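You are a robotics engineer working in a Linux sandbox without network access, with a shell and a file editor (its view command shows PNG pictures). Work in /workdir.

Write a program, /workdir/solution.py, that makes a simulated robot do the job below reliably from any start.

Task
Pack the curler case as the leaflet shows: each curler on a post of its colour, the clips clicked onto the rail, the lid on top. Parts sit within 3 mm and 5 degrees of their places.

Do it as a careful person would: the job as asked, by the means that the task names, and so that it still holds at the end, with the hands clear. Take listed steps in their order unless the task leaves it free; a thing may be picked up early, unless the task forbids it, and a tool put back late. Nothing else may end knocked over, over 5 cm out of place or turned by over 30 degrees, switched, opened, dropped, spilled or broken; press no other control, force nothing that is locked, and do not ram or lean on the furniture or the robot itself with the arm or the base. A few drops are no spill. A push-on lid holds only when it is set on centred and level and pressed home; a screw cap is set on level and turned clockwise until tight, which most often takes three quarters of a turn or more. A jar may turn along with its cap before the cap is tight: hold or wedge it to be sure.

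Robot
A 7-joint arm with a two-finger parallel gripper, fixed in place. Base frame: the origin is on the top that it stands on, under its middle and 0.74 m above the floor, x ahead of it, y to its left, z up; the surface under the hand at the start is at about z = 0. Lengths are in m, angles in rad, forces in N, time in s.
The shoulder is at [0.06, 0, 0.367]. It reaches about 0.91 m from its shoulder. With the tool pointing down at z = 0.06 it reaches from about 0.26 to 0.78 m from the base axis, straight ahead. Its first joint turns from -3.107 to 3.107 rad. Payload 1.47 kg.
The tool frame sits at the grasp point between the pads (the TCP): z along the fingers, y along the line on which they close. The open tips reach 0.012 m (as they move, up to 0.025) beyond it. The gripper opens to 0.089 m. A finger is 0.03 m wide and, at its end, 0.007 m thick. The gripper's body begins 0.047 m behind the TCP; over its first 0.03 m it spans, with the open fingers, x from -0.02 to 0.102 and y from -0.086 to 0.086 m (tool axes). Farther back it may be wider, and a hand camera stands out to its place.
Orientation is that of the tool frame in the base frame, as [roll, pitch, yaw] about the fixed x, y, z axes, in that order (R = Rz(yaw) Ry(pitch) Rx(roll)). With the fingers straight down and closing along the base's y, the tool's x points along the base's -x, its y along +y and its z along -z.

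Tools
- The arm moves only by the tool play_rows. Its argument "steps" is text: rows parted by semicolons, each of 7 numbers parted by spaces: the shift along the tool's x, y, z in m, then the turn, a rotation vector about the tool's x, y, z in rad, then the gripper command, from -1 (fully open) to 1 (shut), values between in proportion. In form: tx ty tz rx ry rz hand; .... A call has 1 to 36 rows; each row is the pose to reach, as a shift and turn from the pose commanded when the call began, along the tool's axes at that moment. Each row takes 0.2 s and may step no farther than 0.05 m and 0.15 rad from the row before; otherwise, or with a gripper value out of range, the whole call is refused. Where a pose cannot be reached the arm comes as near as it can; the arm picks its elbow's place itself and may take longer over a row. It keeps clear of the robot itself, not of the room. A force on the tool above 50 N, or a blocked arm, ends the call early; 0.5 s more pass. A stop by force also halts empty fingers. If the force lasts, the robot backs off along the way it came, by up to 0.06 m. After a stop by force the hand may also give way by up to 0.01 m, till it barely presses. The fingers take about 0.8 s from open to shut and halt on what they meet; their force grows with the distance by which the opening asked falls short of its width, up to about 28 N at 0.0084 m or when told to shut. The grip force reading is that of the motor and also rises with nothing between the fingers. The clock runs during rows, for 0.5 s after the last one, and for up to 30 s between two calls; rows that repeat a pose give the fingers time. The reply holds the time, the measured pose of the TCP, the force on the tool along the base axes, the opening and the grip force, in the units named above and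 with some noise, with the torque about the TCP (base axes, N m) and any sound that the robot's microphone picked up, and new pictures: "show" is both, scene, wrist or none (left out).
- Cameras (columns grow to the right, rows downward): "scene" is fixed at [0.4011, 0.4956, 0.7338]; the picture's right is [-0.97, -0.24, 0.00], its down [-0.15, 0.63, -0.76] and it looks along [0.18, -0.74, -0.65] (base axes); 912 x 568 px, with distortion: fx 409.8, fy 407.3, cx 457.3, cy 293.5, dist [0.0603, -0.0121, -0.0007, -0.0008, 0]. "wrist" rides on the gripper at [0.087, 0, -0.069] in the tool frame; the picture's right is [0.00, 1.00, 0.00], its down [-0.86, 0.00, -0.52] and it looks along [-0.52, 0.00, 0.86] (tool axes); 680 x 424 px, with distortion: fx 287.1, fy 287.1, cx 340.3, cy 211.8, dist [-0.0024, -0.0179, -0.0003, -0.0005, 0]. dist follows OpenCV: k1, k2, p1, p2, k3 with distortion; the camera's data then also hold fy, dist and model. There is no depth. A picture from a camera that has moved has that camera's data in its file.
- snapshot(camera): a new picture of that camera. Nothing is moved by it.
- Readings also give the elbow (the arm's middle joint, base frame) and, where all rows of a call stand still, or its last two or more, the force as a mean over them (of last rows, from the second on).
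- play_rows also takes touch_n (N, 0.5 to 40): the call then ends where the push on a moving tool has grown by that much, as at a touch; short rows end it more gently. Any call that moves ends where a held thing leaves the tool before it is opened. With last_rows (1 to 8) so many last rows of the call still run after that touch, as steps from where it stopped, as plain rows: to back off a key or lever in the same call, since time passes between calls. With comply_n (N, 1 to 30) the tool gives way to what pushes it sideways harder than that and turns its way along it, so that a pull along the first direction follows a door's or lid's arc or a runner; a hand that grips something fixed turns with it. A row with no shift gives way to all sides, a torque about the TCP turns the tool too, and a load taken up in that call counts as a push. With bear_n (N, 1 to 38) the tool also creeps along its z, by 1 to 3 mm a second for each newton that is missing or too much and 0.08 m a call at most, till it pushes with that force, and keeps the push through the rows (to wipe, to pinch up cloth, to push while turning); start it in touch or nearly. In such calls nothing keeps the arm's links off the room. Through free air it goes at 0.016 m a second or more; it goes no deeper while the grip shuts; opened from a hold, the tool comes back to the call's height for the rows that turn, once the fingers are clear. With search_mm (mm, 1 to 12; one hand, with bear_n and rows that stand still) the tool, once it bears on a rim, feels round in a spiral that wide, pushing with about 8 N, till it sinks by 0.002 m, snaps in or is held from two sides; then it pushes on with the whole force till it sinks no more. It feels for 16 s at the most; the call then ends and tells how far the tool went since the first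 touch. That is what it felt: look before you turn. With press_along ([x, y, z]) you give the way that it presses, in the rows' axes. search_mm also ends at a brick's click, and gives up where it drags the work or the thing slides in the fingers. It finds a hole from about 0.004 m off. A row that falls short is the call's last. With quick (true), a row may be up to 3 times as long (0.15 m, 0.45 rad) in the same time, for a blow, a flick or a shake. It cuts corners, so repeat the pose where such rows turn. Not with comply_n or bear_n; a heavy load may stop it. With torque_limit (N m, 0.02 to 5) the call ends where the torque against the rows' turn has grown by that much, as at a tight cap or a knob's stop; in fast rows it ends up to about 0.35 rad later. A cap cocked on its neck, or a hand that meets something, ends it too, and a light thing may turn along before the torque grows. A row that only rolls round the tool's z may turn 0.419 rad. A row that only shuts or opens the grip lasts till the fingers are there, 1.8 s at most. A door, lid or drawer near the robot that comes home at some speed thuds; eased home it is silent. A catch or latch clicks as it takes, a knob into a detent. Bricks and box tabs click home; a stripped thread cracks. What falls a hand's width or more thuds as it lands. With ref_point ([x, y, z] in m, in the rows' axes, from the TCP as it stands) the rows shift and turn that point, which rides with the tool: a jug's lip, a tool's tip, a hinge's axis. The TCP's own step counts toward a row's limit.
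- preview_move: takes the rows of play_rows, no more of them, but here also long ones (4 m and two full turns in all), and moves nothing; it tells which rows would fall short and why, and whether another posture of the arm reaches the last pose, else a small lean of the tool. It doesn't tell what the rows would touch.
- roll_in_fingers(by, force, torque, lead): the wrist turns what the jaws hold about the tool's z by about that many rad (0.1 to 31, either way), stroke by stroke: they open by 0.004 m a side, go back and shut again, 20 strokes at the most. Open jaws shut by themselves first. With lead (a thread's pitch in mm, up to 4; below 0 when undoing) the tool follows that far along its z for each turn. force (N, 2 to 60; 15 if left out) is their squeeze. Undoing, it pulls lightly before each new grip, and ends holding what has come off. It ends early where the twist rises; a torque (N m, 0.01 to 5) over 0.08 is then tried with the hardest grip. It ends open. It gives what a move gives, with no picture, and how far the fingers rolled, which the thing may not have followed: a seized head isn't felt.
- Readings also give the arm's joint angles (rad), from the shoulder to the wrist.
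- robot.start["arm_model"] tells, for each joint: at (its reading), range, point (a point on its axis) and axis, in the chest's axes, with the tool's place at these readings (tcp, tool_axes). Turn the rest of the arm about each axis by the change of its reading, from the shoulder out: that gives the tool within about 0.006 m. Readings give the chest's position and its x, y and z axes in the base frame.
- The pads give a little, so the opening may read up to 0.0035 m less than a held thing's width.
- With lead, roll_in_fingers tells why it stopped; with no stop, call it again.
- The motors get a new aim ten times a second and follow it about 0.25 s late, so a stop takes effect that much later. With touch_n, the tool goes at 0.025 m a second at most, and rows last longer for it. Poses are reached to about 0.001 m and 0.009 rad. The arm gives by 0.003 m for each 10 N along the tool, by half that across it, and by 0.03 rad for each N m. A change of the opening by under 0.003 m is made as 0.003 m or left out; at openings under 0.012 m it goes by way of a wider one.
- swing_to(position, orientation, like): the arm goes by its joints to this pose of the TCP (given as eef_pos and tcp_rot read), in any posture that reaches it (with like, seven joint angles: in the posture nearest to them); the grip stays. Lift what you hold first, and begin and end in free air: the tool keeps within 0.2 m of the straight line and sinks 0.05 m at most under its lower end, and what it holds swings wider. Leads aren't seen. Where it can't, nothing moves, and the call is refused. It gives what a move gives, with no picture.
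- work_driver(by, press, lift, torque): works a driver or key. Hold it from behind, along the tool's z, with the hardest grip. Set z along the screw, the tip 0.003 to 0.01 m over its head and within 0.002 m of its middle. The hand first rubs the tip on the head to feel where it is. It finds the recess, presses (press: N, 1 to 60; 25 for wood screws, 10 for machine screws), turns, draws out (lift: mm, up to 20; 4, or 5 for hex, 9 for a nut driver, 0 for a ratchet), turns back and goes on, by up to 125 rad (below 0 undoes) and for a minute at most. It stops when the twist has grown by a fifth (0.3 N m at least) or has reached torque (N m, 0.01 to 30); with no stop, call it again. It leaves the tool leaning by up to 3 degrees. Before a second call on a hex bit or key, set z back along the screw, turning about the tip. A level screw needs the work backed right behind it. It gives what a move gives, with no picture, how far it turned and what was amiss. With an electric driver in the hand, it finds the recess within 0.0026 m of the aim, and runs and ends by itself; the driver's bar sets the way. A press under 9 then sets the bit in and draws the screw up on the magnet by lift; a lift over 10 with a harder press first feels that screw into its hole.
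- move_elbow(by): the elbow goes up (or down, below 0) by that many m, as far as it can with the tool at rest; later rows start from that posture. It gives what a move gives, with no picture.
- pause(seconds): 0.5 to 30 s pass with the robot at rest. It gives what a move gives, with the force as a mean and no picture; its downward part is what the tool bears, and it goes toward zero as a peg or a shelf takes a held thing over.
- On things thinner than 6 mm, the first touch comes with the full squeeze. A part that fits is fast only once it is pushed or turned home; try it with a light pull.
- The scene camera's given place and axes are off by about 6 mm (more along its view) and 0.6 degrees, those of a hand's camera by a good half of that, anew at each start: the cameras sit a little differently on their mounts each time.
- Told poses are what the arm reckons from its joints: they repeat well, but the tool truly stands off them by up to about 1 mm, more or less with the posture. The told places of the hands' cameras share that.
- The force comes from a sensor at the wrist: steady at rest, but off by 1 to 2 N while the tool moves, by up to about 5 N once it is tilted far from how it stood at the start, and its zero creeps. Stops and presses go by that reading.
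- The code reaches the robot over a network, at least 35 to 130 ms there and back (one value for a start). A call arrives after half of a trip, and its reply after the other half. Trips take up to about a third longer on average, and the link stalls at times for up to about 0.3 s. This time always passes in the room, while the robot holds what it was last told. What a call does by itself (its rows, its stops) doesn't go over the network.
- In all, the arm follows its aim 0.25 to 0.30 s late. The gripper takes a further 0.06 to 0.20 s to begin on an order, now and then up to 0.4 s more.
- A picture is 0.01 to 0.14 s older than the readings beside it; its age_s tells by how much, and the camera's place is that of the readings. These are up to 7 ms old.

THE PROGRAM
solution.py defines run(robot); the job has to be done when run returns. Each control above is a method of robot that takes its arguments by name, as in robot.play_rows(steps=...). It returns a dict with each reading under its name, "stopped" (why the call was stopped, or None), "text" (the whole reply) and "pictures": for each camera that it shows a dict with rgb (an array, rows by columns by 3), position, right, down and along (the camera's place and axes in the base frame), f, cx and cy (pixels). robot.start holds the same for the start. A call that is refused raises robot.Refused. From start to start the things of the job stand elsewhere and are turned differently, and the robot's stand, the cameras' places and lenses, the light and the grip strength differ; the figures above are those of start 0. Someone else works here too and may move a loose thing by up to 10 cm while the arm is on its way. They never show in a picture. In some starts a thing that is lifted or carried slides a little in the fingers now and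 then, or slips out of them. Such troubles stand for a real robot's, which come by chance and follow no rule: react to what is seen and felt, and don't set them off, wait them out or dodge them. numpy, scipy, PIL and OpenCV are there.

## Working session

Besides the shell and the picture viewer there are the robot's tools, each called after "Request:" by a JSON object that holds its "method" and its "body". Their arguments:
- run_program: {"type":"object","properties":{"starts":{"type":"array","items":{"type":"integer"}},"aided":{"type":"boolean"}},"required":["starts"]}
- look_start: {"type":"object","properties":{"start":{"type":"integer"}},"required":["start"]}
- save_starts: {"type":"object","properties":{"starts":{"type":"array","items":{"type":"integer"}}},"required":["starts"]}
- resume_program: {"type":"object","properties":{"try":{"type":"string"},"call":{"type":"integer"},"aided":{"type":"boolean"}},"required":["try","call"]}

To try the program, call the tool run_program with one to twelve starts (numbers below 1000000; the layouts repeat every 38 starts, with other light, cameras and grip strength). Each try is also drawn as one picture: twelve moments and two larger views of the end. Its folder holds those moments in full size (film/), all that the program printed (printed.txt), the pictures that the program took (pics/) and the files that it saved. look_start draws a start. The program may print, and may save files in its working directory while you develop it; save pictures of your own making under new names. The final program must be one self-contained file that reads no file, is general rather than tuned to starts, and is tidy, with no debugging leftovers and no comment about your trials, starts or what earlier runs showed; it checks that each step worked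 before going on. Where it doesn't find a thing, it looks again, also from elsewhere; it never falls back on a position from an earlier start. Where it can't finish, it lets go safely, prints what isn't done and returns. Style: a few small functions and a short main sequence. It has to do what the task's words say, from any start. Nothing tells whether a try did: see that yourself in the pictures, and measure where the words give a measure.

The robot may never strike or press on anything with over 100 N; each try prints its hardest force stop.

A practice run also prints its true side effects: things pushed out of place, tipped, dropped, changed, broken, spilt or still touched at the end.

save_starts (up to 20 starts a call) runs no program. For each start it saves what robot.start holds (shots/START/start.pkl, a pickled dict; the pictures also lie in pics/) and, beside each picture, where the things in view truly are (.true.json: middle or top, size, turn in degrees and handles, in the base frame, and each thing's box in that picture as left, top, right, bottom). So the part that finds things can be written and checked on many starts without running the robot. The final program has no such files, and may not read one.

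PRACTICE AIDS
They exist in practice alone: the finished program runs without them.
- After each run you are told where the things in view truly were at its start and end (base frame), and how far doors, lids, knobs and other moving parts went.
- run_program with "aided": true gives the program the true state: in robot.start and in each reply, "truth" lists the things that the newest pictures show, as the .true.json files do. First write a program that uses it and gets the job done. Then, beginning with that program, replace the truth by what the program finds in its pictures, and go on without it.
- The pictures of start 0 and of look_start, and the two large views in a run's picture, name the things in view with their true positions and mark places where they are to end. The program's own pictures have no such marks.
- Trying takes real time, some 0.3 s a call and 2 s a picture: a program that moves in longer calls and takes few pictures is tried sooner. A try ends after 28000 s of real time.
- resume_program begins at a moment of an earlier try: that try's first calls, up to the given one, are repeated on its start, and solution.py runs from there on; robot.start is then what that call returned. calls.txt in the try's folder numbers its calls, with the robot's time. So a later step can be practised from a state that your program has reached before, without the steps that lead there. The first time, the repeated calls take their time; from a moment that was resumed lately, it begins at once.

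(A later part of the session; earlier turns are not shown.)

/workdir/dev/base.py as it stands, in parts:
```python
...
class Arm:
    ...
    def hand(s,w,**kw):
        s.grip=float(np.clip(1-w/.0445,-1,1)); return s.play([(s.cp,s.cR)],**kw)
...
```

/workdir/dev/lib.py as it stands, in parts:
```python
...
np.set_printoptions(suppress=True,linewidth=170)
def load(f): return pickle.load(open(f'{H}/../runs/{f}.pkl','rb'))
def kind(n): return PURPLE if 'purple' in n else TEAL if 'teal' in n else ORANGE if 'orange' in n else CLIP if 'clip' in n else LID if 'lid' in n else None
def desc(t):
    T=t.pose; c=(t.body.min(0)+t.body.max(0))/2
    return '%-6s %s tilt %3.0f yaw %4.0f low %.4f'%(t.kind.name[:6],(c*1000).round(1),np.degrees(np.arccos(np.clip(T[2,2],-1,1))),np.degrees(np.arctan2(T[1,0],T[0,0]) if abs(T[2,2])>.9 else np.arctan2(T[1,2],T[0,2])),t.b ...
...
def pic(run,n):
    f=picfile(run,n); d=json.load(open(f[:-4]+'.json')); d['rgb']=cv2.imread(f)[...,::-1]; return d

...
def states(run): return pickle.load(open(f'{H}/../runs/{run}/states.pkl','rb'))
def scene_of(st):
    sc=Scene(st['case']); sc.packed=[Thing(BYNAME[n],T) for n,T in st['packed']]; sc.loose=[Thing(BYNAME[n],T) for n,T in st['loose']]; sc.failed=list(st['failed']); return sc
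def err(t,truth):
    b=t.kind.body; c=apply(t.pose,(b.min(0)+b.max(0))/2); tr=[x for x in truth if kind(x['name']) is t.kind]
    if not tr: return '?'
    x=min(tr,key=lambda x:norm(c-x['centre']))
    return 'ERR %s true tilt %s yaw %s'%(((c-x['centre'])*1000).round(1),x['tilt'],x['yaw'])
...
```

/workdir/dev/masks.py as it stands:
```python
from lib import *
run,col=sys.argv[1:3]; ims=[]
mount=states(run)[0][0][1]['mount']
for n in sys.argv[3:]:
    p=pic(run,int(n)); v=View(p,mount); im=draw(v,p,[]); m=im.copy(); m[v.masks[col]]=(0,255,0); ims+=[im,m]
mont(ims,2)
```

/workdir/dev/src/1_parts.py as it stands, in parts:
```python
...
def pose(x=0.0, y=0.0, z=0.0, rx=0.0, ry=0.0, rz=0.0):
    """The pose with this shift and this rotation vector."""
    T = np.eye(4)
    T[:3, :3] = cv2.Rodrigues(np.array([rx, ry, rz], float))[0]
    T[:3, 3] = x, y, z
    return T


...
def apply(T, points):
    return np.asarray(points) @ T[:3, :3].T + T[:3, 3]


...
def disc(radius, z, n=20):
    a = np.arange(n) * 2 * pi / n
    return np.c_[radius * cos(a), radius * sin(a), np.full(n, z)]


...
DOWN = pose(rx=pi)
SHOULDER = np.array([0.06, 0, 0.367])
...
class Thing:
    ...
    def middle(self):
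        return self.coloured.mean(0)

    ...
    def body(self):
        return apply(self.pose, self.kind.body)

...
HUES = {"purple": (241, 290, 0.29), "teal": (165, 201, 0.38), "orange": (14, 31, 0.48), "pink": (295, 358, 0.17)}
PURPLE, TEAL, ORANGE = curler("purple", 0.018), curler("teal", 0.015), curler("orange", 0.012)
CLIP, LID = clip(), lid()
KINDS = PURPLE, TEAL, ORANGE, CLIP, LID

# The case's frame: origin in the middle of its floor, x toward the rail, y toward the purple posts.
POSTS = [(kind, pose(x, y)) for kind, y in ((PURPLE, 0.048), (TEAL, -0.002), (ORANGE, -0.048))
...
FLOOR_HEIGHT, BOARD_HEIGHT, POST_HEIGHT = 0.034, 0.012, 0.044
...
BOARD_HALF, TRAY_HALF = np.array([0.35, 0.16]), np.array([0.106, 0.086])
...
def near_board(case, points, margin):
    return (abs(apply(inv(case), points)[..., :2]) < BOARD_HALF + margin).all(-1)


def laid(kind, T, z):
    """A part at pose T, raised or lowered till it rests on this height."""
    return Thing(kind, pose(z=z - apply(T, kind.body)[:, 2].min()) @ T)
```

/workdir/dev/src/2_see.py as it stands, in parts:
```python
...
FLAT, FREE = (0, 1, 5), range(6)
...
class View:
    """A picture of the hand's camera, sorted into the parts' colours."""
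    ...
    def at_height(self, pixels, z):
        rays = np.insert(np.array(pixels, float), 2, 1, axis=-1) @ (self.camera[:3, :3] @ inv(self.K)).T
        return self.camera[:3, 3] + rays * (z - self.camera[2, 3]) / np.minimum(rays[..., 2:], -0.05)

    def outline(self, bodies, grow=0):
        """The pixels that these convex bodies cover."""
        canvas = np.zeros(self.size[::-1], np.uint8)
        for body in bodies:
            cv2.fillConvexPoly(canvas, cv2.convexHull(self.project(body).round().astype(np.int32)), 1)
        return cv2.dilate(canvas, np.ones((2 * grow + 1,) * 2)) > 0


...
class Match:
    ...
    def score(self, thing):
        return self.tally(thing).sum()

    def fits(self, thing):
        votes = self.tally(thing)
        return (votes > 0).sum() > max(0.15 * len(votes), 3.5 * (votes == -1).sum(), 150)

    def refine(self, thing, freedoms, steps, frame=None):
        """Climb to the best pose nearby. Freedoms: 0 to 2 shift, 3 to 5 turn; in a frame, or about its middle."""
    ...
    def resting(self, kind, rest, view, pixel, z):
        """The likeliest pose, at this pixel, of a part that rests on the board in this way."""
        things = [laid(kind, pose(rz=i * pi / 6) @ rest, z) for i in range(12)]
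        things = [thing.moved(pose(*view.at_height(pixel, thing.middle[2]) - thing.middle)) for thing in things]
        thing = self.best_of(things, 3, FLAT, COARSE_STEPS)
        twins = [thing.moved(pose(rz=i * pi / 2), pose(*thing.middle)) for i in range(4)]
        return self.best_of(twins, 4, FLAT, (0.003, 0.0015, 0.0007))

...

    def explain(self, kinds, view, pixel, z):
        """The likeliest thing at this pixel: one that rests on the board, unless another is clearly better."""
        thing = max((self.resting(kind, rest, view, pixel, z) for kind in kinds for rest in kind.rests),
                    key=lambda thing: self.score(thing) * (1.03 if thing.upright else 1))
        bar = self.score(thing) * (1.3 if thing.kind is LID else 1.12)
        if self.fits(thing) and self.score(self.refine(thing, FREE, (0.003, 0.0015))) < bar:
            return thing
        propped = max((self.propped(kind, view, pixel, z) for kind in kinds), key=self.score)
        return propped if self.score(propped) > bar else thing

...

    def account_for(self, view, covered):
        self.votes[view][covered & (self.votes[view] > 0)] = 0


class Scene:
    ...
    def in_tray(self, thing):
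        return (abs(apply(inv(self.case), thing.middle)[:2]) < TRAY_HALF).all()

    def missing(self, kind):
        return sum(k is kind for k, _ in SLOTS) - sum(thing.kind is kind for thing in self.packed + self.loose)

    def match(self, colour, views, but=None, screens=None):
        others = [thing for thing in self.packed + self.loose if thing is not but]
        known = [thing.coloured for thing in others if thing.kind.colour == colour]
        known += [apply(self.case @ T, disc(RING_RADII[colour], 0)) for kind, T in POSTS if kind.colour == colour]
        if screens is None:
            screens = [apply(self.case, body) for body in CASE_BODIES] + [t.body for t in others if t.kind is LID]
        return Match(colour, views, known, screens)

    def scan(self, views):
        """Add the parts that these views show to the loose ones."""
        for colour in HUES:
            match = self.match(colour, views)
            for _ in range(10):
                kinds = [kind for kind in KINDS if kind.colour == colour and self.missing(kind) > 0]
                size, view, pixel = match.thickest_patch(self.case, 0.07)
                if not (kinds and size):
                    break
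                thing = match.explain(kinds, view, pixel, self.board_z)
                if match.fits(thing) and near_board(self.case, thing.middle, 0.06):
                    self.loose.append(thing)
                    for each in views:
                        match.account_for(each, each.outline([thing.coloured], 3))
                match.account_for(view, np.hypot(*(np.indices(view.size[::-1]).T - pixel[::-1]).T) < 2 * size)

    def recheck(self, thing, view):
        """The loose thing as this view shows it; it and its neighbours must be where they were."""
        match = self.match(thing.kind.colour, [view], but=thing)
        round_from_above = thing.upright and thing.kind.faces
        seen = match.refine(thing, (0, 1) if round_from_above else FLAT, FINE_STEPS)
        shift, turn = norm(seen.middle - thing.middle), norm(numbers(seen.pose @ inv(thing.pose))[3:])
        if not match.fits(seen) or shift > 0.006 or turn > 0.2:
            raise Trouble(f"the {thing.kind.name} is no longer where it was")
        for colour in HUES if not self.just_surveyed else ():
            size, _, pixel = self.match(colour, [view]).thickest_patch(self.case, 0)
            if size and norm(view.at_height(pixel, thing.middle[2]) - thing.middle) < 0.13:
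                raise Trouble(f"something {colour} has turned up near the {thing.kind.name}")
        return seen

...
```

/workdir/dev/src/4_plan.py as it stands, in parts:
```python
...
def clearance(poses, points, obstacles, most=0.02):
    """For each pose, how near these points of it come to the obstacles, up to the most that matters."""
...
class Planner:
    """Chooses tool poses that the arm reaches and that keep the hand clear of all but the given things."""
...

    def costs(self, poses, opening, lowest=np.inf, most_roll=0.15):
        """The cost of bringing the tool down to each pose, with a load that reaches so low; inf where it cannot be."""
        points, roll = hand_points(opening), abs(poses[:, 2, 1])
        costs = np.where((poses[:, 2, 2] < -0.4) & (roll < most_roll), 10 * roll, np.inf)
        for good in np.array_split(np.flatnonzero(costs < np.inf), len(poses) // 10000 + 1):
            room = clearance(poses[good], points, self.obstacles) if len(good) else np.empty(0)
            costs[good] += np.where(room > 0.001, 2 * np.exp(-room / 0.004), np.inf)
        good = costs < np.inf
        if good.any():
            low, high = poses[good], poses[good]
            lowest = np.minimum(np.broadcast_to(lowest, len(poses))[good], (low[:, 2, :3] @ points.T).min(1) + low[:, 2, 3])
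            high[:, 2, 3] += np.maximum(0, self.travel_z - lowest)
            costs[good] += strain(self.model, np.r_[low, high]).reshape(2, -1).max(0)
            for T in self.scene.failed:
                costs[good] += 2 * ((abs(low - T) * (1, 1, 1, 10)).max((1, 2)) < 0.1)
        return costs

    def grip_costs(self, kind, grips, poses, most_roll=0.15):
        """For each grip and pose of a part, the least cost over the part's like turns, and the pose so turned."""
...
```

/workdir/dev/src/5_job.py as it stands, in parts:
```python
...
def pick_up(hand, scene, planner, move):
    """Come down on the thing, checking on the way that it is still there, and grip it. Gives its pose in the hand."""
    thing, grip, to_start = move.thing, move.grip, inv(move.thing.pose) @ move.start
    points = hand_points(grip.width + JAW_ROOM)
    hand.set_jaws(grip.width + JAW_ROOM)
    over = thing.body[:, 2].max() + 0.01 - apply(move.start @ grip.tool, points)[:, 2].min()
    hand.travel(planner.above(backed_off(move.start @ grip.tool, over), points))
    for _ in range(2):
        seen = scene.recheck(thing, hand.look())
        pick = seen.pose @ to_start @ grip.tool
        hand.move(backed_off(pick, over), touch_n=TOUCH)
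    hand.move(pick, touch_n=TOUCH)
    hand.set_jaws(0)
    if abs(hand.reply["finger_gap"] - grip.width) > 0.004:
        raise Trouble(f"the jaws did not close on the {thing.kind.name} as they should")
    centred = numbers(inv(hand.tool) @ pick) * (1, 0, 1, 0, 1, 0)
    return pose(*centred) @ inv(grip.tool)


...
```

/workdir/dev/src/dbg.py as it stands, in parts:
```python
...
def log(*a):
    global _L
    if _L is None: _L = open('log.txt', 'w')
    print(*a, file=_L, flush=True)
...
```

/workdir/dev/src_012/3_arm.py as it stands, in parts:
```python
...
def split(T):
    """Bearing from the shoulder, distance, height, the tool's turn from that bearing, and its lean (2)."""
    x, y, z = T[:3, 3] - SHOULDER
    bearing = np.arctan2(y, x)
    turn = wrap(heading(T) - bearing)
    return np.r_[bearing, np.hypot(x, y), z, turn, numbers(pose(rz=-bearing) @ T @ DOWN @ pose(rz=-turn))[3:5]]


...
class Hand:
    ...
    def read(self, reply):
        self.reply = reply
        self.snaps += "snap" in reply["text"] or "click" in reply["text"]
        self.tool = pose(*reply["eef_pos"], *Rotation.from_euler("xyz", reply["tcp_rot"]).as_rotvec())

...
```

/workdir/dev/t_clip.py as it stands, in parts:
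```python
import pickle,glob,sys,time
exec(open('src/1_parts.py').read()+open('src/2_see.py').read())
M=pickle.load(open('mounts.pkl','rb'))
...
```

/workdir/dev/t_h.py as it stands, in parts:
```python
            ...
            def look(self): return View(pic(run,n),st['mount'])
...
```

View /workdir/dev/m.png

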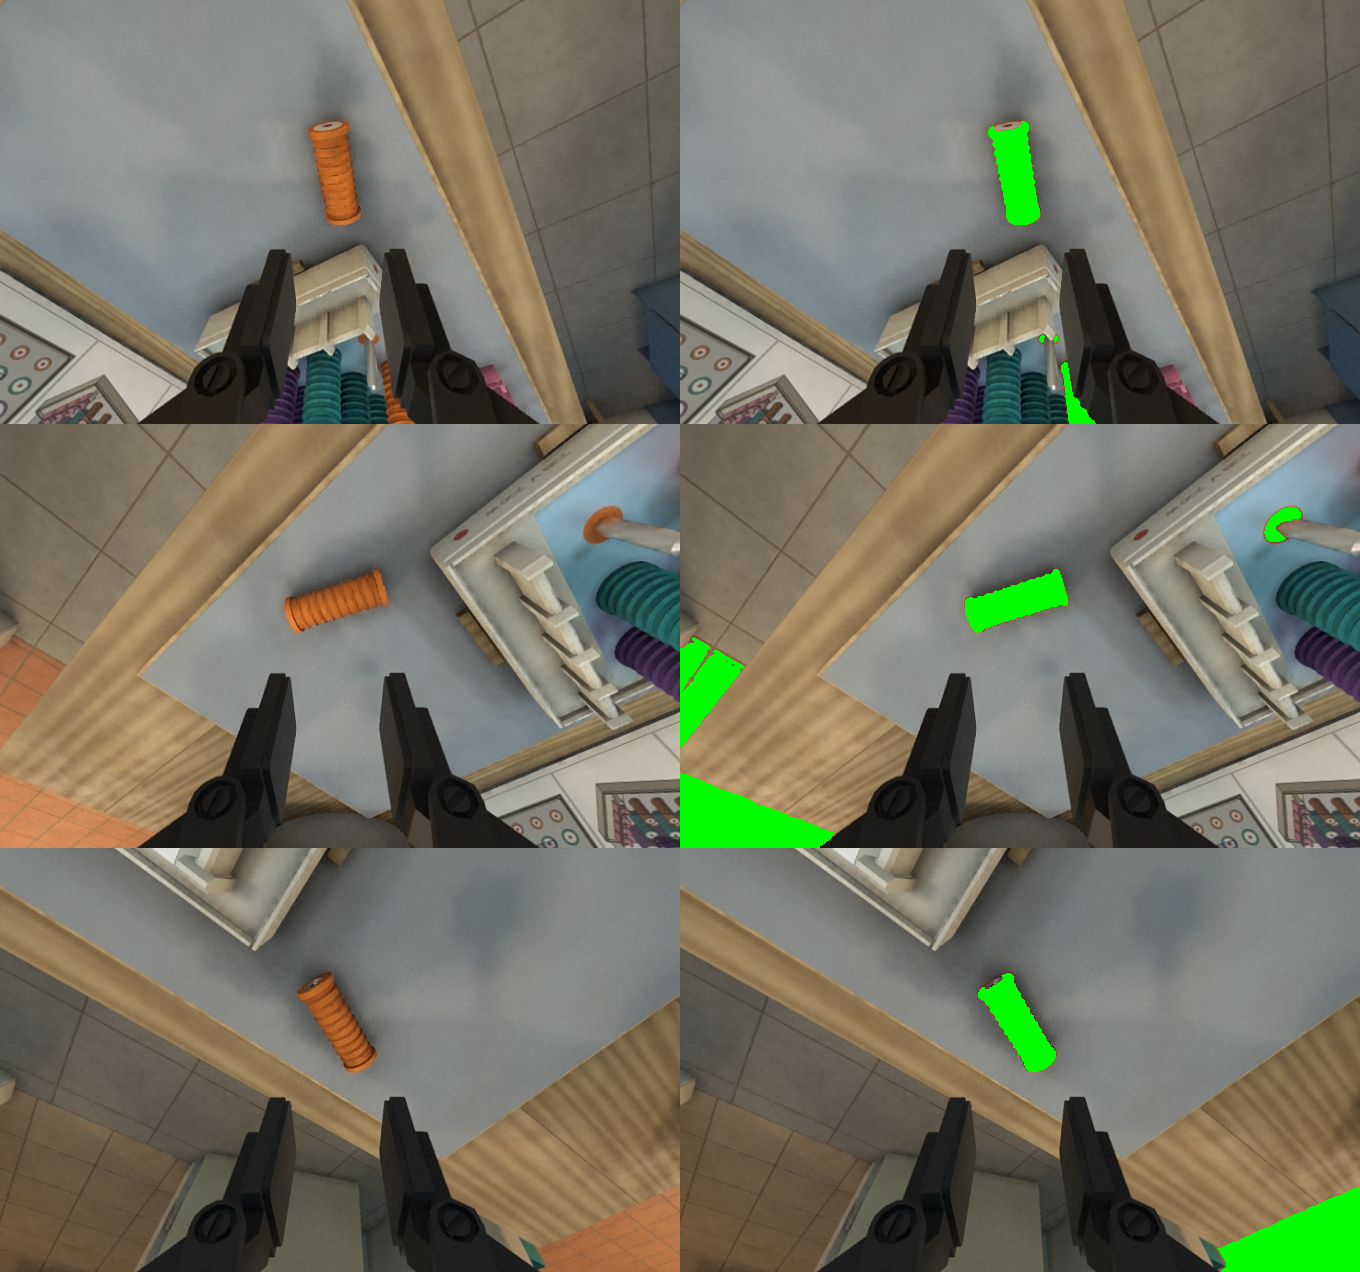

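```bash
cd /workdir/dev; python - <<'EOF'
p='src/2_see.py'; s=open(p).read()
old=s[s.index('    def explain(self, kinds, view, pixel, z):'):s.index('    def account_for(')]
new='''    def explain(self, kinds, view, pixel, levels):
        """The likeliest thing at this pixel: one that rests on one of these levels, unless another is clearly better."""
        things = [self.resting(kind, rest, view, pixel, z) for kind in kinds for rest in kind.rests for z in levels]
        thing = max(things, key=lambda thing: self.score(thing) * (1.03 if thing.upright else 1))
        bar = self.score(thing) * (1.3 if thing.kind is LID else 1.12)
        if self.fits(thing) and self.score(self.refine(thing, FREE, (0.003, 0.0015))) < bar:
            return thing
        propped = max((self.propped(kind, view, pixel, min(levels)) for kind in kinds), key=self.score)
        return propped if self.score(propped) > bar else thing

    def thickest_patch(self, case, margin):
        """Half the width, the view and the pixel of the thickest patch near the board that is not accounted for."""
        patches = [(0, None, None)]
        for view, votes in self.votes.items():
            pixels = np.argwhere(votes > 0)[:, ::-1]
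            points = view.at_height(pixels, case[2, 3] - FLOOR_HEIGHT / 2)
            depth = apply(inv(view.camera), points)[:, 2]
            size = cv2.distanceTransform(np.uint8(votes > 0), cv2.DIST_L2, 3)[votes > 0]
            size *= near_board(case, points, margin) & (size * depth / view.K[0, 0] > 0.004)
            if size.any():
                patches.append((size.max(), view, pixels[size.argmax()]))
        return max(patches, key=lambda patch: patch[0])

'''
s=s.replace(old,new)
s=s.replace('that rests on the board in this way."""','that rests at this height in this way."""')
old=s[s.index('    def scan(self, views):'):s.index('    def recheck(')]
new='''    def scan(self, views):
        """Add the parts that these views show to the loose ones: first those on the board, then those beside it."""
        for colour in HUES:
            match = self.match(colour, views)
            for margin in [0.005] * 8 + [0.06] * 3 + [0.2] * 3:
                kinds = [kind for kind in KINDS if kind.colour == colour and self.missing(kind) > 0]
                size, view, pixel = match.thickest_patch(self.case, margin) if kinds else (0, None, None)
                if not size:
                    continue
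                levels = {self.ground(view.at_height(pixel, self.board_z + height)) for height in (0.01, 0.04, 0.08)}
                thing = match.explain(kinds, view, pixel, levels)
                height = thing.body[:, 2].min() - self.ground(thing.middle)
                if match.fits(thing) and (near_board(self.case, thing.middle, 0) or abs(height) < 0.015):
                    self.loose.append(thing)
                    for each in views:
                        match.account_for(each, each.outline([thing.coloured], 3))
                match.account_for(view, np.hypot(*(np.indices(view.size[::-1]).T - pixel[::-1]).T) < 2 * size)

'''
s=s.replace(old,new)
s=s.replace('''    def missing(self, kind):''','''    def ground(self, point):
        """The height of the case's floor, the board or the table at this point."""
        offset = abs(apply(inv(self.case), point)[:2])
        return self.case[2, 3] - FLOOR_HEIGHT * any(offset > TRAY_HALF) - BOARD_HEIGHT * any(offset > BOARD_HALF)

    def missing(self, kind):''')
s=s.replace("        return (abs(apply(inv(self.case), thing.middle)[:2]) < TRAY_HALF).all()","        return self.ground(thing.middle) == self.case[2, 3]")
open(p,'w').write(s)

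p='src/4_plan.py'; s=open(p).read()
s=s.replace('''    def costs(self, poses, opening''','''    def in_sight(self, thing, view):
        """Whether most of the thing lies open to this view."""
        line = np.linspace(0, view.camera[:3, 3] - thing.middle, 60)
        return np.mean(clearance([pose(*corner) for corner in thing.coloured], line, self.on_board) > 0) > 0.6

    def costs(self, poses, opening''')
open(p,'w').write(s)

p='src/5_job.py'; s=open(p).read()
s=s.replace('''        seen = scene.recheck(thing, hand.look())
''','''        view = hand.look()
        seen = scene.recheck(thing, view) if planner.in_sight(thing, view) else thing
''')
open(p,'w').write(s)
EOF
cat > t_b.py <<'EOF'
from lib import *
def test(run,ns,only=None,keep=False):
    S,T=states(run); st=[s for n,s in S if s['look']<ns[0]][-1]; sc=scene_of(st)
    nxt=scene_of([s for n,s in S if s['look']>=ns[-1]][0]); sc.packed=nxt.packed; sc.loose=[]
    if keep: sc.loose=[t for t in nxt.loose if t.kind is not keep]
    vs=[View(pic(run,n),st['mount']) for n in ns]; t0=time.time(); sc.scan(vs); print(run,ns[0],'-',ns[-1],'%.0fs'%(time.time()-t0),[sc.missing(k) for k in KINDS])
    tr=sum((T[n] for n in ns),[])
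    for t in sc.loose:
        if not t.upright or sc.in_tray(t) or t.kind is CLIP and only is None: print('  ',desc(t),err(t,tr))
R=lambda a,b:list(range(a,b+1))
if __name__=='__main__':
    test('013_start15',R(103,105),1,ORANGE)
    test('013_start17',R(81,86),1)
    test('013_start17',R(81,92),1)
    test('012_start10',R(39,47),1)
EOF
python t_b.py; grep -n 'SCAN\|INJ\|!! rech' ../runs/013_start16/log.txt ../runs/013_start18/log.txt | cut -c1-170 | sed 's|../runs/||'
```

```text
013_start15 103 - 105 0s [0, 0, 0, 0, 0]
   orange [423.9  23.3  24.5] tilt  90 yaw  113 low 0.0125 ERR [-0.1  0.3  0.5] true tilt 90 yaw 22.0
013_start17 81 - 86 3s [0, 0, 0, 0, 0]
   purple [377.9 -57.1  31.1] tilt  90 yaw  -38 low 0.0131 ERR [-1.1 -0.1 -1.9] true tilt 84 yaw 68.0
   clip   [ 422.1 -143.    65.6] tilt   0 yaw -106 low 0.0471 ERR [-1.9  0.   0.6] true tilt 0 yaw 79.0
013_start17 81 - 92 5s [0, 0, 0, 0, 0]
   purple [377.4 -57.6  31.1] tilt  90 yaw  -39 low 0.0131 ERR [-1.6 -0.6 -1.9] true tilt 84 yaw 68.0
   clip   [ 422.4 -143.3   65.6] tilt   0 yaw -104 low 0.0471 ERR [-1.6 -0.3  0.6] true tilt 0 yaw 79.0
012_start10 39 - 47 17s [0, 0, 0, 0, 0]
   purple [ 447.5 -189.4   84. ] tilt  39 yaw -156 low 0.0471 ERR [0.5 0.6 1. ] true tilt 39 yaw 82.0
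   teal c [463.9 -17.4  26. ] tilt  90 yaw  163 low 0.0110 ERR [-2.1  0.6 -1. ] true tilt 90 yaw -106.0
013_start16/log.txt:38:SCAN 8s views [8, 9, 10, 11, 12, 13] missing [0, 0, 0, 0, 0] 
013_start16/log.txt:111:SCAN 30s views [8, 9, 10, 11, 12, 13, 14, 15, 16, 17, 18, 19, 20, 21, 22, 23, 24, 25, 26, 27, 28, 29, 30, 31, 32, 33, 34] missing [0, 0, 0
013_start16/log.txt:353:!! INJECTED drop of orange curler at 0.67 of the way
013_start16/log.txt:374:SCAN 3s views [69, 70, 71, 72, 73, 74] missing [0, 0, 0, 0, 0] 
013_start16/log.txt:387:SCAN 1s views [69, 70, 71, 72, 73, 74, 75, 76, 77] missing [0, 0, 0, 0, 0] 
013_start16/log.txt:411:!! INJECTED drop of orange curler at 0.30 of the way
013_start16/log.txt:431:SCAN 3s views [80, 81, 82, 83, 84, 85] missing [0, 0, 0, 0, 0] 
013_start16/log.txt:446:SCAN 1s views [80, 81, 82, 83, 84, 85, 86, 87, 88] missing [0, 0, 0, 0, 0] 
013_start16/log.txt:487:SCAN 0s views [92, 93, 94] missing [0, 0, 0, 0, 0] 
013_start16/log.txt:526:SCAN 0s views [98, 99, 100] missing [0, 0, 0, 0, 0] 
013_start16/log.txt:544:!! recheck Trouble: something pink has turned up near the orange curler
013_start16/log.txt:566:SCAN 3s views [103, 104, 105, 106, 107, 108] missing [0, 0, 0, 0, 0] 
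013_start16/log.txt:581:SCAN 1s views [103, 104, 105, 106, 107, 108, 109, 110, 111] missing [0, 0, 0, 0, 0] 
013_start16/log.txt:659:!! INJECTED drop of clip at 0.56 of the way
013_start16/log.txt:679:SCAN 4s views [121, 122, 123, 124, 125, 126] missing [0, 0, 0, 0, 0] 
013_start16/log.txt:698:SCAN 5s views [121, 122, 123, 124, 125, 126, 127, 128, 129, 130, 131, 132] missing [0, 0, 0, 0, 0] 
013_start16/log.txt:736:SCAN 0s views [136, 137, 138] missing [0, 0, 0, 0, 0] 
013_start16/log.txt:750:!! recheck Trouble: something pink has turned up near the teal curler
013_start16/log.txt:774:SCAN 8s views [141, 142, 143, 144, 145, 146] missing [0, 0, 0, 0, 0] 
013_start16/log.txt:789:SCAN 5s views [141, 142, 143, 144, 145, 146, 147, 148, 149] missing [0, 0, 0, 0, 0] 
013_start16/log.txt:826:SCAN 0s views [153, 154, 155] missing [0, 0, 0, 0, 0] 
013_start16/log.txt:840:!! recheck Trouble: the clip is no longer where it was
013_start16/log.txt:863:SCAN 5s views [157, 158, 159, 160, 161, 162] missing [0, 0, 0, 0, 0] 
013_start16/log.txt:886:SCAN 5s views [157, 158, 159, 160, 161, 162, 163, 164, 165, 166, 167, 168] missing [0, 0, 0, 0, 0] 
013_start16/log.txt:898:!! recheck Trouble: the clip is no longer where it was
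013_start16/log.txt:921:SCAN 4s views [170, 171, 172, 173, 174, 175] missing [0, 0, 0, 0, 0] 
013_start16/log.txt:942:SCAN 5s views [170, 171, 172, 173, 174, 175, 176, 177, 178, 179, 180, 181] missing [0, 0, 0, 0, 0] 
013_start16/log.txt:954:!! recheck Trouble: the clip is no longer where it was
013_start16/log.txt:977:SCAN 5s views [183, 184, 185, 186, 187, 188] missing [0, 0, 0, 0, 0] 
013_start16/log.txt:992:SCAN 4s views [183, 184, 185, 186, 187, 188, 189, 190, 191] missing [0, 0, 0, 0, 0] 
013_start16/log.txt:1004:!! recheck Trouble: the clip is no longer where it was
013_start18/log.txt:39:SCAN 8s views [8, 9, 10, 11, 12, 13] missing [0, 0, 0, 0, 0] 
013_start18/log.txt:112:SCAN 30s views [8, 9, 10, 11, 12, 13, 14, 15, 16, 17, 18, 19, 20, 21, 22, 23, 24, 25, 26, 27, 28, 29, 30, 31, 32, 33, 34] missing [0, 0, 0
013_start18/log.txt:169:!! INJECTED drop of purple curler at 0.67 of the way
013_start18/log.txt:191:SCAN 11s views [41, 42, 43, 44, 45, 46] missing [0, 0, 0, 0, 0] 
013_start18/log.txt:211:SCAN 6s views [41, 42, 43, 44, 45, 46, 47, 48, 49] missing [0, 0, 0, 0, 0] 
013_start18/log.txt:255:SCAN 0s views [53, 54, 55] missing [0, 0, 0, 0, 0] 
013_start18/log.txt:586:!! INJECTED drop of clip at 0.32 of the way
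013_start18/log.txt:608:SCAN 3s views [99, 100, 101, 102, 103, 104] missing [0, 0, 0, 0, 0] 
013_start18/log.txt:617:SCAN 4s views [99, 100, 101, 102, 103, 104, 105, 106, 107] missing [0, 0, 0, 0, 0] 
013_start18/log.txt:652:SCAN 0s views [111, 112, 113] missing [0, 0, 0, 0, 0] 
013_start18/log.txt:662:!! recheck Trouble: something pink has turned up near the orange curler
013_start18/log.txt:685:SCAN 7s views [115, 116, 117, 118, 119, 120] missing [0, 0, 0, 0, 0] 
013_start18/log.txt:696:SCAN 5s views [115, 116, 117, 118, 119, 120, 121, 122, 123] missing [0, 0, 0, 0, 0] 
013_start18/log.txt:734:SCAN 0s views [127, 128, 129] missing [0, 0, 0, 0, 0] 
013_start18/log.txt:747:!! recheck Trouble: something pink has turned up near the clip
013_start18/log.txt:772:SCAN 4s views [132, 133, 134, 135, 136, 137] missing [0, 0, 0, 0, 0] 
013_start18/log.txt:783:SCAN 4s views [132, 133, 134, 135, 136, 137, 138, 139, 140] missing [0, 0, 0, 0, 0] 
013_start18/log.txt:820:SCAN 0s views [144, 145, 146] missing [0, 0, 0, 0, 0] 
013_start18/log.txt:868:!! INJECTED drop of orange curler at 0.91 of the way
```

```bash
cd /workdir/dev; cat > t_b2.py <<'EOF'
from t_b import *
test('013_start16',R(121,132),1)
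test('013_start16',R(141,149),1)
test('013_start16',R(157,168),1)
test('013_start18',R(99,107),1)
test('013_start18',R(115,123),1)
test('013_start18',R(132,140),1)
test('013_start18',R(41,49),1)
EOF
python t_b2.py; sed -n '526,545p' ../runs/013_start16/log.txt | grep -v '^    c' | cut -c1-150; python masks.py 013_start16 pink 102 147 148
```

```text
013_start16 121 - 132 3s [0, 0, 0, 0, 0]
   clip   [ 530.3 -176.7   64.7] tilt   0 yaw  -16 low 0.0462 ERR [ 0.3  0.3 -0.3] true tilt 0 yaw 165.0
013_start16 141 - 149 3s [0, 0, 0, 0, 0]
   clip   [ 530.2 -177.    64.7] tilt   0 yaw  166 low 0.0462 ERR [ 0.2 -0.  -0.3] true tilt 0 yaw 165.0
013_start16 157 - 168 5s [0, 0, 0, 0, 0]
   clip   [ 530.5 -177.3   64.7] tilt   0 yaw  164 low 0.0462 ERR [ 0.5 -0.3 -0.3] true tilt 0 yaw 165.0
013_start18 99 - 107 1s [0, 0, 0, 0, 0]
   clip   [ 510.3 -117.6   64.9] tilt   0 yaw   10 low 0.0464 ERR [ 0.3  1.4 -0.1] true tilt 0 yaw 9.0
013_start18 115 - 123 2s [0, 0, 0, 0, 0]
   clip   [ 510.3 -118.5   64.9] tilt   0 yaw -168 low 0.0464 ERR [ 0.3  1.5 -0.1] true tilt 0 yaw 9.0
013_start18 132 - 140 3s [0, 0, 0, 0, 0]
   clip   [ 509.6 -119.    64.9] tilt   0 yaw   10 low 0.0464 ERR [-0.4  1.  -0.1] true tilt 0 yaw 9.0
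013_start18 41 - 49 14s [0, 0, 0, 0, 0]
   purple [ 463.5 -122.3   89.7] tilt  74 yaw  -49 low 0.0634 ERR [-0.5  0.7 -0.3] true tilt 76 yaw 52.0
SCAN 0s views [98, 99, 100] missing [0, 0, 0, 0, 0] 
      lid    [ 613.5 -372.2   59.7] tilt 0.0 yaw 134.8  ERR [-0.5  0.8 -0.3] true tilt 0 yaw 135.0
      clip   [ 777.5 -310.4   30.7] tilt 0.0 yaw -45.7  ERR [-0.5  0.6 -0.3] true tilt 0 yaw 135.0
      clip   [ 736.5 -269.7   30.7] tilt 0.0 yaw 133.9  ERR [-0.5  0.3 -0.3] true tilt 0 yaw 135.0
      clip   [ 654.6 -187.3   30.7] tilt 0.0 yaw -46.1  ERR [-0.4  0.7 -0.3] true tilt 0 yaw 135.0
      clip   [ 695.3 -228.7   30.7] tilt 0.0 yaw 134.3  ERR [-0.7  0.3 -0.3] true tilt 0 yaw 135.0
      orange [ 625.3 -144.5   45.2] tilt 0.0 yaw 138.1  ERR [-0.7  0.5  0.2] true tilt 0 yaw -73.0
MOVE 0s #8 cost 0.20 w 25 orange [ 625.3 -144.5   45.2] tilt 0.0 yaw 138.1  ERR [-0.7  0.5  0.2] true tilt 0 yaw -73.0 
     [ 625. -145.   73.] hd -147 p 0 r 0 -> [ 485. -113.  107.] hd -135 p 0 r 0 pack
  look 101
  RECHECK orange [ 625.8 -144.    45.2] tilt 0.0 yaw 138.1  ERR [-0.2  1.   0.2] true tilt 0 yaw -73.0 shift 0.7
  look 102
!! recheck Trouble: something pink has turned up near the orange curler
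!! pick_up Trouble: something pink has turned up near the orange curler
```

View /workdir/dev/m.png

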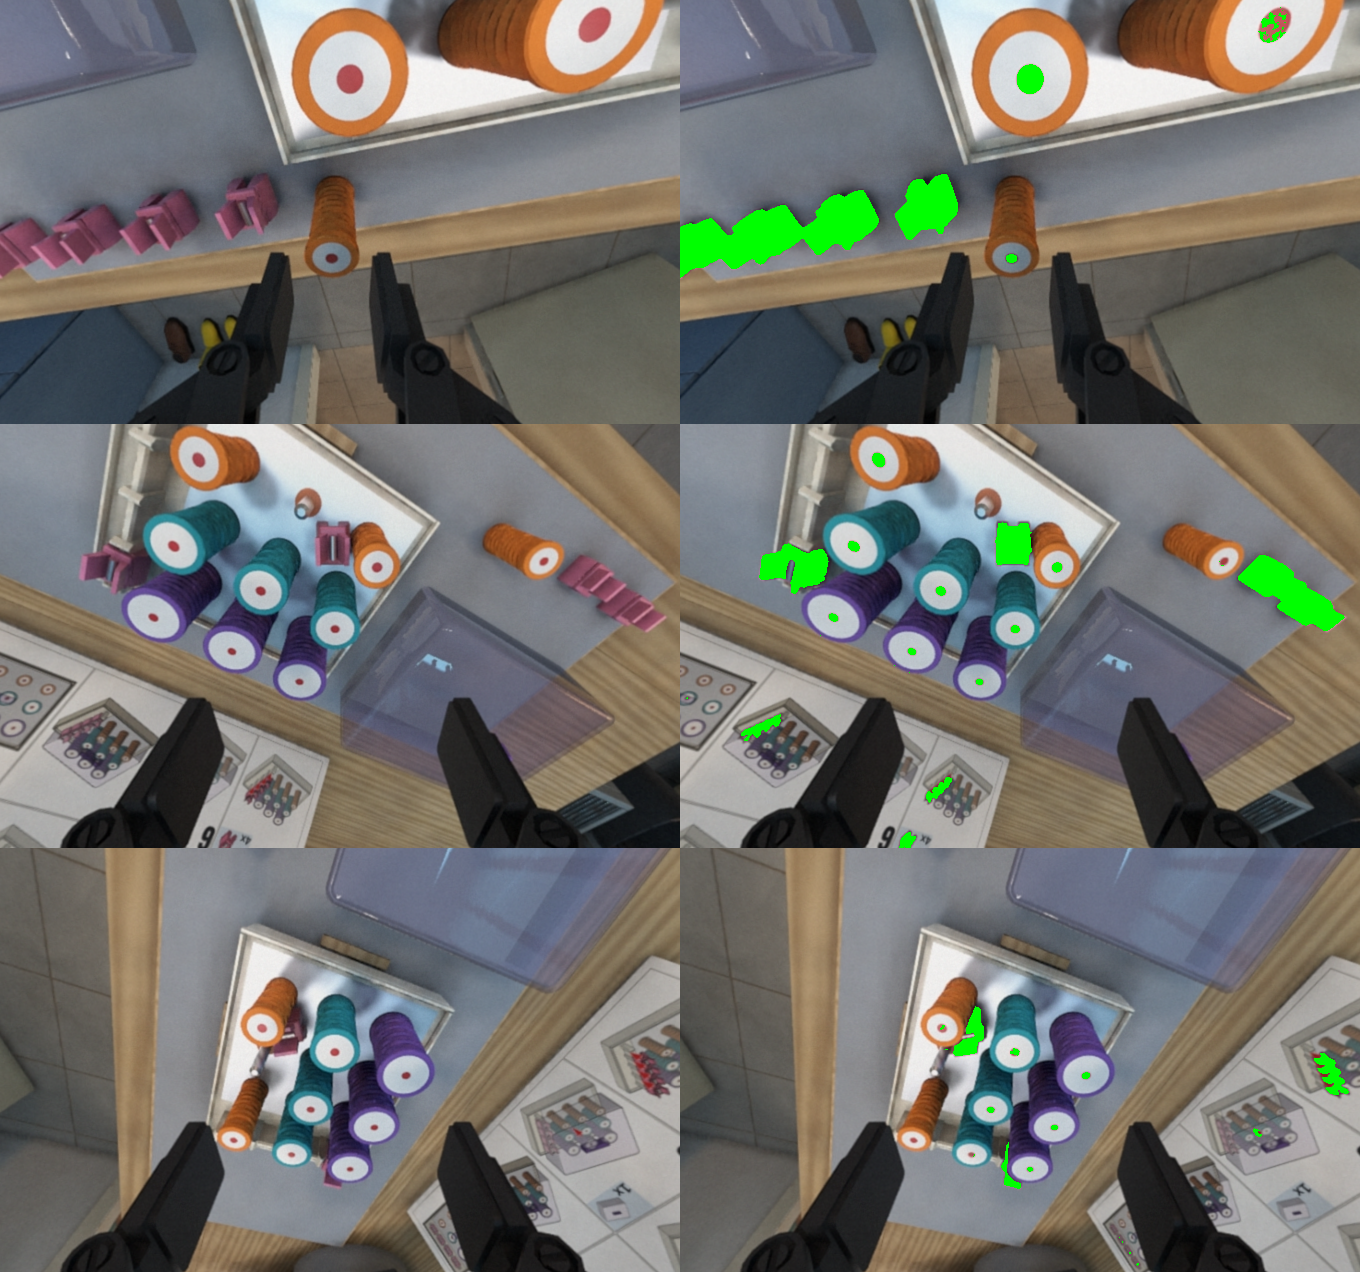

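```bash
cd /workdir/dev; python - <<'EOF'
p='src/2_see.py'; s=open(p).read()
s=s.replace('''        if screens is None:
''','''        if colour == "pink":        # the red dots on the curlers' caps pass for pink
            known += [apply(thing.pose, CAP_DOT) for thing in others if thing.kind.faces]
        if screens is None:
''')
open(p,'w').write(s)
p='src/1_parts.py'; s=open(p).read()
s=s.replace('''KINDS = PURPLE, TEAL, ORANGE, CLIP, LID
''','''KINDS = PURPLE, TEAL, ORANGE, CLIP, LID
CAP_DOT = disc(0.005, 0.066)
''')
open(p,'w').write(s)
p='src/4_plan.py'; s=open(p).read()
s=s.replace('''        """Whether most of the thing lies open to this view."""
        line = np.linspace(0, view.camera[:3, 3] - thing.middle, 60)
        return np.mean(clearance([pose(*corner) for corner in thing.coloured], line, self.on_board) > 0) > 0.6
''','''        """Whether the upper half of the thing lies open to this view."""
        corners = [pose(*corner) for corner in thing.coloured if corner[2] > thing.middle[2]]
        line = np.linspace(0, view.camera[:3, 3] - thing.middle, 60)
        return np.mean(clearance(corners, line, self.on_board) > 0) > 0.7
''')
open(p,'w').write(s)
EOF
cat > t_r.py <<'EOF'
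from lib import *
import re
for run in sys.argv[1:]:
    S,T=states(run); L=open(f'../runs/{run}/log.txt').read().split('\n')
    steps=[s for n,s in S if n=='take_step']; line=''
    for i,l in enumerate(L):
        if not l.startswith('MOVE'): continue
        c=np.array(re.search(r'\[([^\]]*)\]',l).group(1).split(),float)/1000
        looks=[]
        for x in L[i+1:]:
            if x.startswith('  look'): looks.append(int(x.split()[1]))
            if len(looks)==2 or x.startswith('!! pick_up') or x.startswith('!! recheck'): break
        st=[s for s in steps if s['look']<looks[0]][-1]; sc=scene_of(st)
        th=min(sc.loose+sc.packed,key=lambda t:norm(t.middle-c)); pl=Planner(FakeHand,sc,[th])
        for n in looks:
            v=View(pic(run,n),st['mount'])
            if not pl.in_sight(th,v): print(run,n,th.kind.name,'tray' if sc.in_tray(th) else 'board','VEILED'); continue
            try:
                r=sc.recheck(th,v)
                if sc.in_tray(th): print(run,n,th.kind.name,'tray',err(r,T[n]),'| was',err(th,T[n]))
            except Trouble as e: print(run,n,th.kind.name,'tray' if sc.in_tray(th) else 'board',e)
EOF
python t_r.py 013_start15 013_start16 013_start17 013_start18 012_start13 012_start14 012_start7 | cut -c1-170
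```

```text
013_start15 106 orange curler board the orange curler is no longer where it was
013_start16 133 orange curler tray ERR [ 0.4 -0.5  0.2] true tilt 0 yaw -10.0 | was ERR [1.4 0.  0.2] true tilt 0 yaw -10.0
013_start16 134 orange curler tray ERR [ 0.7 -0.2  0.2] true tilt 0 yaw -10.0 | was ERR [1.4 0.  0.2] true tilt 0 yaw -10.0
013_start16 139 teal curler tray ERR [ 0.1 -0.4  0.2] true tilt 0 yaw 180.0 | was ERR [1.1 0.1 0.2] true tilt 0 yaw 180.0
013_start16 140 teal curler tray ERR [-0.4 -0.6  0.2] true tilt 0 yaw 180.0 | was ERR [1.1 0.1 0.2] true tilt 0 yaw 180.0
013_start16 150 teal curler tray ERR [-1.   0.2  1.1] true tilt 0 yaw 180.0 | was ERR [-0.8  0.7  1.1] true tilt 0 yaw 180.0
013_start16 151 teal curler tray ERR [-1.   0.2  1.1] true tilt 0 yaw 180.0 | was ERR [-0.8  0.7  1.1] true tilt 0 yaw 180.0
013_start16 156 clip tray VEILED
013_start16 169 clip tray VEILED
013_start16 182 clip tray VEILED
013_start16 192 clip tray VEILED
013_start17 79 purple curler tray ERR [-0.5 -1.   1.1] true tilt 0 yaw 101.0 | was ERR [ 0.  -0.5  1.1] true tilt 0 yaw 101.0
013_start17 80 purple curler tray ERR [-0.5 -0.7  1.1] true tilt 0 yaw 101.0 | was ERR [ 0.  -0.5  1.1] true tilt 0 yaw 101.0
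013_start17 93 clip tray VEILED
013_start17 106 clip tray VEILED
013_start17 119 clip tray VEILED
013_start17 132 clip tray VEILED
013_start17 145 clip tray VEILED
013_start17 158 clip tray VEILED
013_start18 50 purple curler tray ERR [-0.3  0.4  0.1] true tilt 76 yaw 52.0 | was ERR [-0.3  0.4  0.1] true tilt 76 yaw 52.0
013_start18 51 purple curler tray ERR [-0.3  0.4  0.1] true tilt 76 yaw 52.0 | was ERR [-0.3  0.4  0.1] true tilt 76 yaw 52.0
013_start18 108 orange curler tray ERR [-1.1  1.3  0.4] true tilt 0 yaw 171.0 | was ERR [0.6 0.8 0.4] true tilt 0 yaw 171.0
013_start18 109 orange curler tray ERR [-1.4  0.8  0.4] true tilt 0 yaw 171.0 | was ERR [0.6 0.8 0.4] true tilt 0 yaw 171.0
013_start18 114 orange curler tray ERR [-1.2  1.5  0.4] true tilt 0 yaw -6.0 | was ERR [0.1 0.5 0.4] true tilt 0 yaw -6.0
013_start18 124 orange curler tray ERR [-0.3  1.   1.2] true tilt 0 yaw -6.0 | was ERR [-1.1  1.5  1.2] true tilt 0 yaw -6.0
013_start18 125 orange curler tray ERR [-0.3  1.2  1.2] true tilt 0 yaw -6.0 | was ERR [-1.1  1.5  1.2] true tilt 0 yaw -6.0
013_start18 130 clip tray ERR [0.7 1.2 1. ] true tilt 0 yaw 9.0 | was ERR [-0.   2.4  1. ] true tilt 0 yaw 9.0
013_start18 131 clip tray ERR [1.  1.2 1. ] true tilt 0 yaw 9.0 | was ERR [-0.   2.4  1. ] true tilt 0 yaw 9.0
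013_start18 141 clip tray ERR [-1.3  1.   1.6] true tilt 0 yaw 9.0 | was ERR [-0.3  1.   1.6] true tilt 0 yaw 9.0
013_start18 142 clip tray VEILED
012_start14 19 purple curler board the purple curler is no longer where it was
012_start7 51 clip board the clip is no longer where it was
```

```bash
cd /workdir/dev; cat > t_f.py <<'EOF'
from lib import *
S,T=states('013_start15'); st=[s for n,s in S if n=='take_step' and len(s['packed'])==8][0]; sc=scene_of(st)
th=[t for t in sc.loose if t.kind is ORANGE][0]; pl=Planner(FakeHand,sc,[th])
# cost of standing with each pitch on a grid of spots
spots=[(x,y) for y in (-.12,-.06,0,.06,.12) for x in (.16,.2,.25,.3)]+[(x,-.125) for x in (-.15,-.05,.05)]
gs=[g for g in ORANGE.grips if not g.packs and g.width<.05]
pit=np.array([round(np.degrees(np.arctan2(-(g.tool@DOWN)[2,0],(g.tool@DOWN)[2,2]))) for g in gs])
P=[sc.case@pose(x,y,-FLOOR_HEIGHT) for x,y in spots]
C,_=pl.grip_costs(ORANGE,gs,P)
print('pitches',[-60,-45,-30,30,45,60])
for (x,y),c,T_ in zip(spots,C.T,P): print(x,y,(T_[:2,3]*1000).round(),'r %.2f'%norm(T_[:2,3]-SHOULDER[:2]),[round(c[pit==p].min(),1) for p in (-60,-45,-30,30,45,60)])
print('picks of a lying curler by yaw')
for xy in [(.2,0),(.28,.05),(.16,-.08)]:
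  for yaw in range(0,360,30):
    t=laid(ORANGE,sc.case@pose(*xy,0,rz=radians(yaw))@pose(ry=pi/2)@pose(z=-.033),sc.board_z)
    C,_=pl.grip_costs(ORANGE,gs,[t.pose],.6)
    print(xy,yaw,{p:round(C[pit==p].min(),1) for p in (-60,-45,-30,30,45,60)})
EOF
python t_f.py | sed 's/np.float64//g'
```

```text
pitches [-60, -45, -30, 30, 45, 60]
0.16 -0.12 [446.  29.] r 0.39 [(1.4), (1.1), (0.8), (0.8), (0.8), (1.4)]
0.2 -0.12 [417.  57.] r 0.36 [(1.6), (1.3), (0.8), (0.8), (0.8), (1.4)]
0.25 -0.12 [382.  93.] r 0.33 [(1.9), (1.5), (0.9), (0.8), (0.8), (1.4)]
0.3 -0.12 [346. 128.] r 0.31 [(inf), (1.7), (1.1), (0.8), (0.8), (1.4)]
0.16 -0.06 [403. -13.] r 0.34 [(1.8), (1.4), (0.9), (0.8), (0.8), (1.4)]
0.2 -0.06 [375.  15.] r 0.32 [(inf), (1.7), (1.1), (0.8), (0.8), (1.4)]
0.25 -0.06 [339.  50.] r 0.28 [(inf), (2.2), (1.3), (0.8), (0.8), (1.4)]
0.3 -0.06 [304.  85.] r 0.26 [(inf), (inf), (1.6), (0.8), (0.8), (1.4)]
0.16 0 [361. -56.] r 0.31 [(inf), (1.8), (1.1), (0.8), (0.9), (2.1)]
0.2 0 [332. -28.] r 0.27 [(inf), (2.5), (1.4), (0.8), (0.9), (2.1)]
0.25 0 [297.   8.] r 0.24 [(inf), (inf), (1.9), (0.8), (0.9), (1.6)]
0.3 0 [262.  43.] r 0.21 [(inf), (inf), (2.3), (0.8), (0.8), (1.4)]
0.16 0.06 [318. -98.] r 0.28 [(inf), (2.5), (1.4), (0.8), (0.9), (2.1)]
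0.2 0.06 [290. -70.] r 0.24 [(inf), (inf), (1.8), (0.8), (0.9), (2.1)]
0.25 0.06 [255. -35.] r 0.20 [(inf), (inf), (2.4), (0.8), (0.9), (2.1)]
0.3 0.06 [219.   1.] r 0.16 [(inf), (inf), (3.7), (0.8), (0.9), (2.1)]
0.16 0.12 [ 276. -141.] r 0.26 [(inf), (inf), (1.6), (0.8), (0.9), (2.1)]
0.2 0.12 [ 248. -113.] r 0.22 [(inf), (inf), (2.1), (0.8), (0.9), (2.1)]
0.25 0.12 [212. -77.] r 0.17 [(inf), (inf), (3.0), (0.8), (0.9), (2.1)]
0.3 0.12 [177. -42.] r 0.12 [(inf), (inf), (inf), (1.8), (1.7), (2.3)]
-0.15 -0.125 [ 669. -186.] r 0.64 [(2.0), (2.0), (1.6), (1.6), (2.0), (2.0)]
-0.05 -0.125 [ 598. -116.] r 0.55 [(0.8), (0.8), (0.8), (0.8), (0.8), (1.4)]
0.05 -0.125 [527. -45.] r 0.47 [(0.9), (0.8), (0.8), (0.8), (0.8), (1.4)]
picks of a lying curler by yaw
(0.2, 0) 0 {-60: (inf), -45: (inf), -30: (inf), 30: (inf), 45: (inf), 60: (inf)}
(0.2, 0) 30 {-60: (inf), -45: (inf), -30: (inf), 30: (inf), 45: (inf), 60: (inf)}
(0.2, 0) 60 {-60: (inf), -45: (inf), -30: (inf), 30: (inf), 45: (inf), 60: (inf)}
(0.2, 0) 90 {-60: (inf), -45: (inf), -30: (inf), 30: (inf), 45: (inf), 60: (inf)}
(0.2, 0) 120 {-60: (1.7), -45: (inf), -30: (inf), 30: (inf), 45: (inf), 60: (inf)}
(0.2, 0) 150 {-60: (inf), -45: (inf), -30: (inf), 30: (inf), 45: (inf), 60: (3.0)}
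(0.2, 0) 180 {-60: (inf), -45: (inf), -30: (inf), 30: (inf), 45: (inf), 60: (inf)}
(0.2, 0) 210 {-60: (inf), -45: (inf), -30: (inf), 30: (inf), 45: (inf), 60: (inf)}
(0.2, 0) 240 {-60: (1.7), -45: (inf), -30: (inf), 30: (inf), 45: (inf), 60: (inf)}
(0.2, 0) 270 {-60: (1.7), -45: (inf), -30: (inf), 30: (inf), 45: (inf), 60: (inf)}
(0.2, 0) 300 {-60: (1.7), -45: (inf), -30: (inf), 30: (inf), 45: (inf), 60: (3.0)}
(0.2, 0) 330 {-60: (1.9), -45: (inf), -30: (inf), 30: (inf), 45: (inf), 60: (inf)}
(0.28, 0.05) 0 {-60: (inf), -45: (inf), -30: (inf), 30: (inf), 45: (inf), 60: (inf)}
(0.28, 0.05) 30 {-60: (inf), -45: (inf), -30: (inf), 30: (inf), 45: (inf), 60: (inf)}
(0.28, 0.05) 60 {-60: (inf), -45: (inf), -30: (inf), 30: (inf), 45: (inf), 60: (inf)}
(0.28, 0.05) 90 {-60: (inf), -45: (inf), -30: (inf), 30: (inf), 45: (inf), 60: (inf)}
(0.28, 0.05) 120 {-60: (inf), -45: (inf), -30: (inf), 30: (inf), 45: (inf), 60: (inf)}
(0.28, 0.05) 150 {-60: (1.9), -45: (inf), -30: (inf), 30: (inf), 45: (inf), 60: (inf)}
(0.28, 0.05) 180 {-60: (1.7), -45: (inf), -30: (inf), 30: (inf), 45: (inf), 60: (inf)}
(0.28, 0.05) 210 {-60: (1.7), -45: (inf), -30: (inf), 30: (inf), 45: (inf), 60: (inf)}
(0.28, 0.05) 240 {-60: (1.7), -45: (inf), -30: (inf), 30: (inf), 45: (inf), 60: (inf)}
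(0.28, 0.05) 270 {-60: (1.7), -45: (inf), -30: (inf), 30: (inf), 45: (inf), 60: (inf)}
(0.28, 0.05) 300 {-60: (2.0), -45: (inf), -30: (inf), 30: (inf), 45: (inf), 60: (inf)}
(0.28, 0.05) 330 {-60: (inf), -45: (4.1), -30: (inf), 30: (inf), 45: (inf), 60: (inf)}
(0.16, -0.08) 0 {-60: (inf), -45: (inf), -30: (inf), 30: (inf), 45: (inf), 60: (inf)}
(0.16, -0.08) 30 {-60: (inf), -45: (inf), -30: (inf), 30: (inf), 45: (inf), 60: (inf)}
(0.16, -0.08) 60 {-60: (inf), -45: (inf), -30: (inf), 30: (inf), 45: (inf), 60: (inf)}
(0.16, -0.08) 90 {-60: (inf), -45: (inf), -30: (inf), 30: (inf), 45: (inf), 60: (inf)}
(0.16, -0.08) 120 {-60: (inf), -45: (inf), -30: (inf), 30: (inf), 45: (inf), 60: (2.0)}
(0.16, -0.08) 150 {-60: (inf), -45: (inf), -30: (inf), 30: (inf), 45: (inf), 60: (2.5)}
(0.16, -0.08) 180 {-60: (inf), -45: (inf), -30: (inf), 30: (inf), 45: (inf), 60: (2.4)}
(0.16, -0.08) 210 {-60: (1.7), -45: (inf), -30: (inf), 30: (inf), 45: (inf), 60: (inf)}
(0.16, -0.08) 240 {-60: (1.7), -45: (1.7), -30: (inf), 30: (inf), 45: (inf), 60: (inf)}
(0.16, -0.08) 270 {-60: (1.7), -45: (1.7), -30: (inf), 30: (inf), 45: (2.7), 60: (2.4)}
(0.16, -0.08) 300 {-60: (1.7), -45: (1.7), -30: (inf), 30: (2.5), 45: (2.3), 60: (1.9)}
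(0.16, -0.08) 330 {-60: (1.7), -45: (inf), -30: (inf), 30: (inf), 45: (2.7), 60: (1.9)}
```

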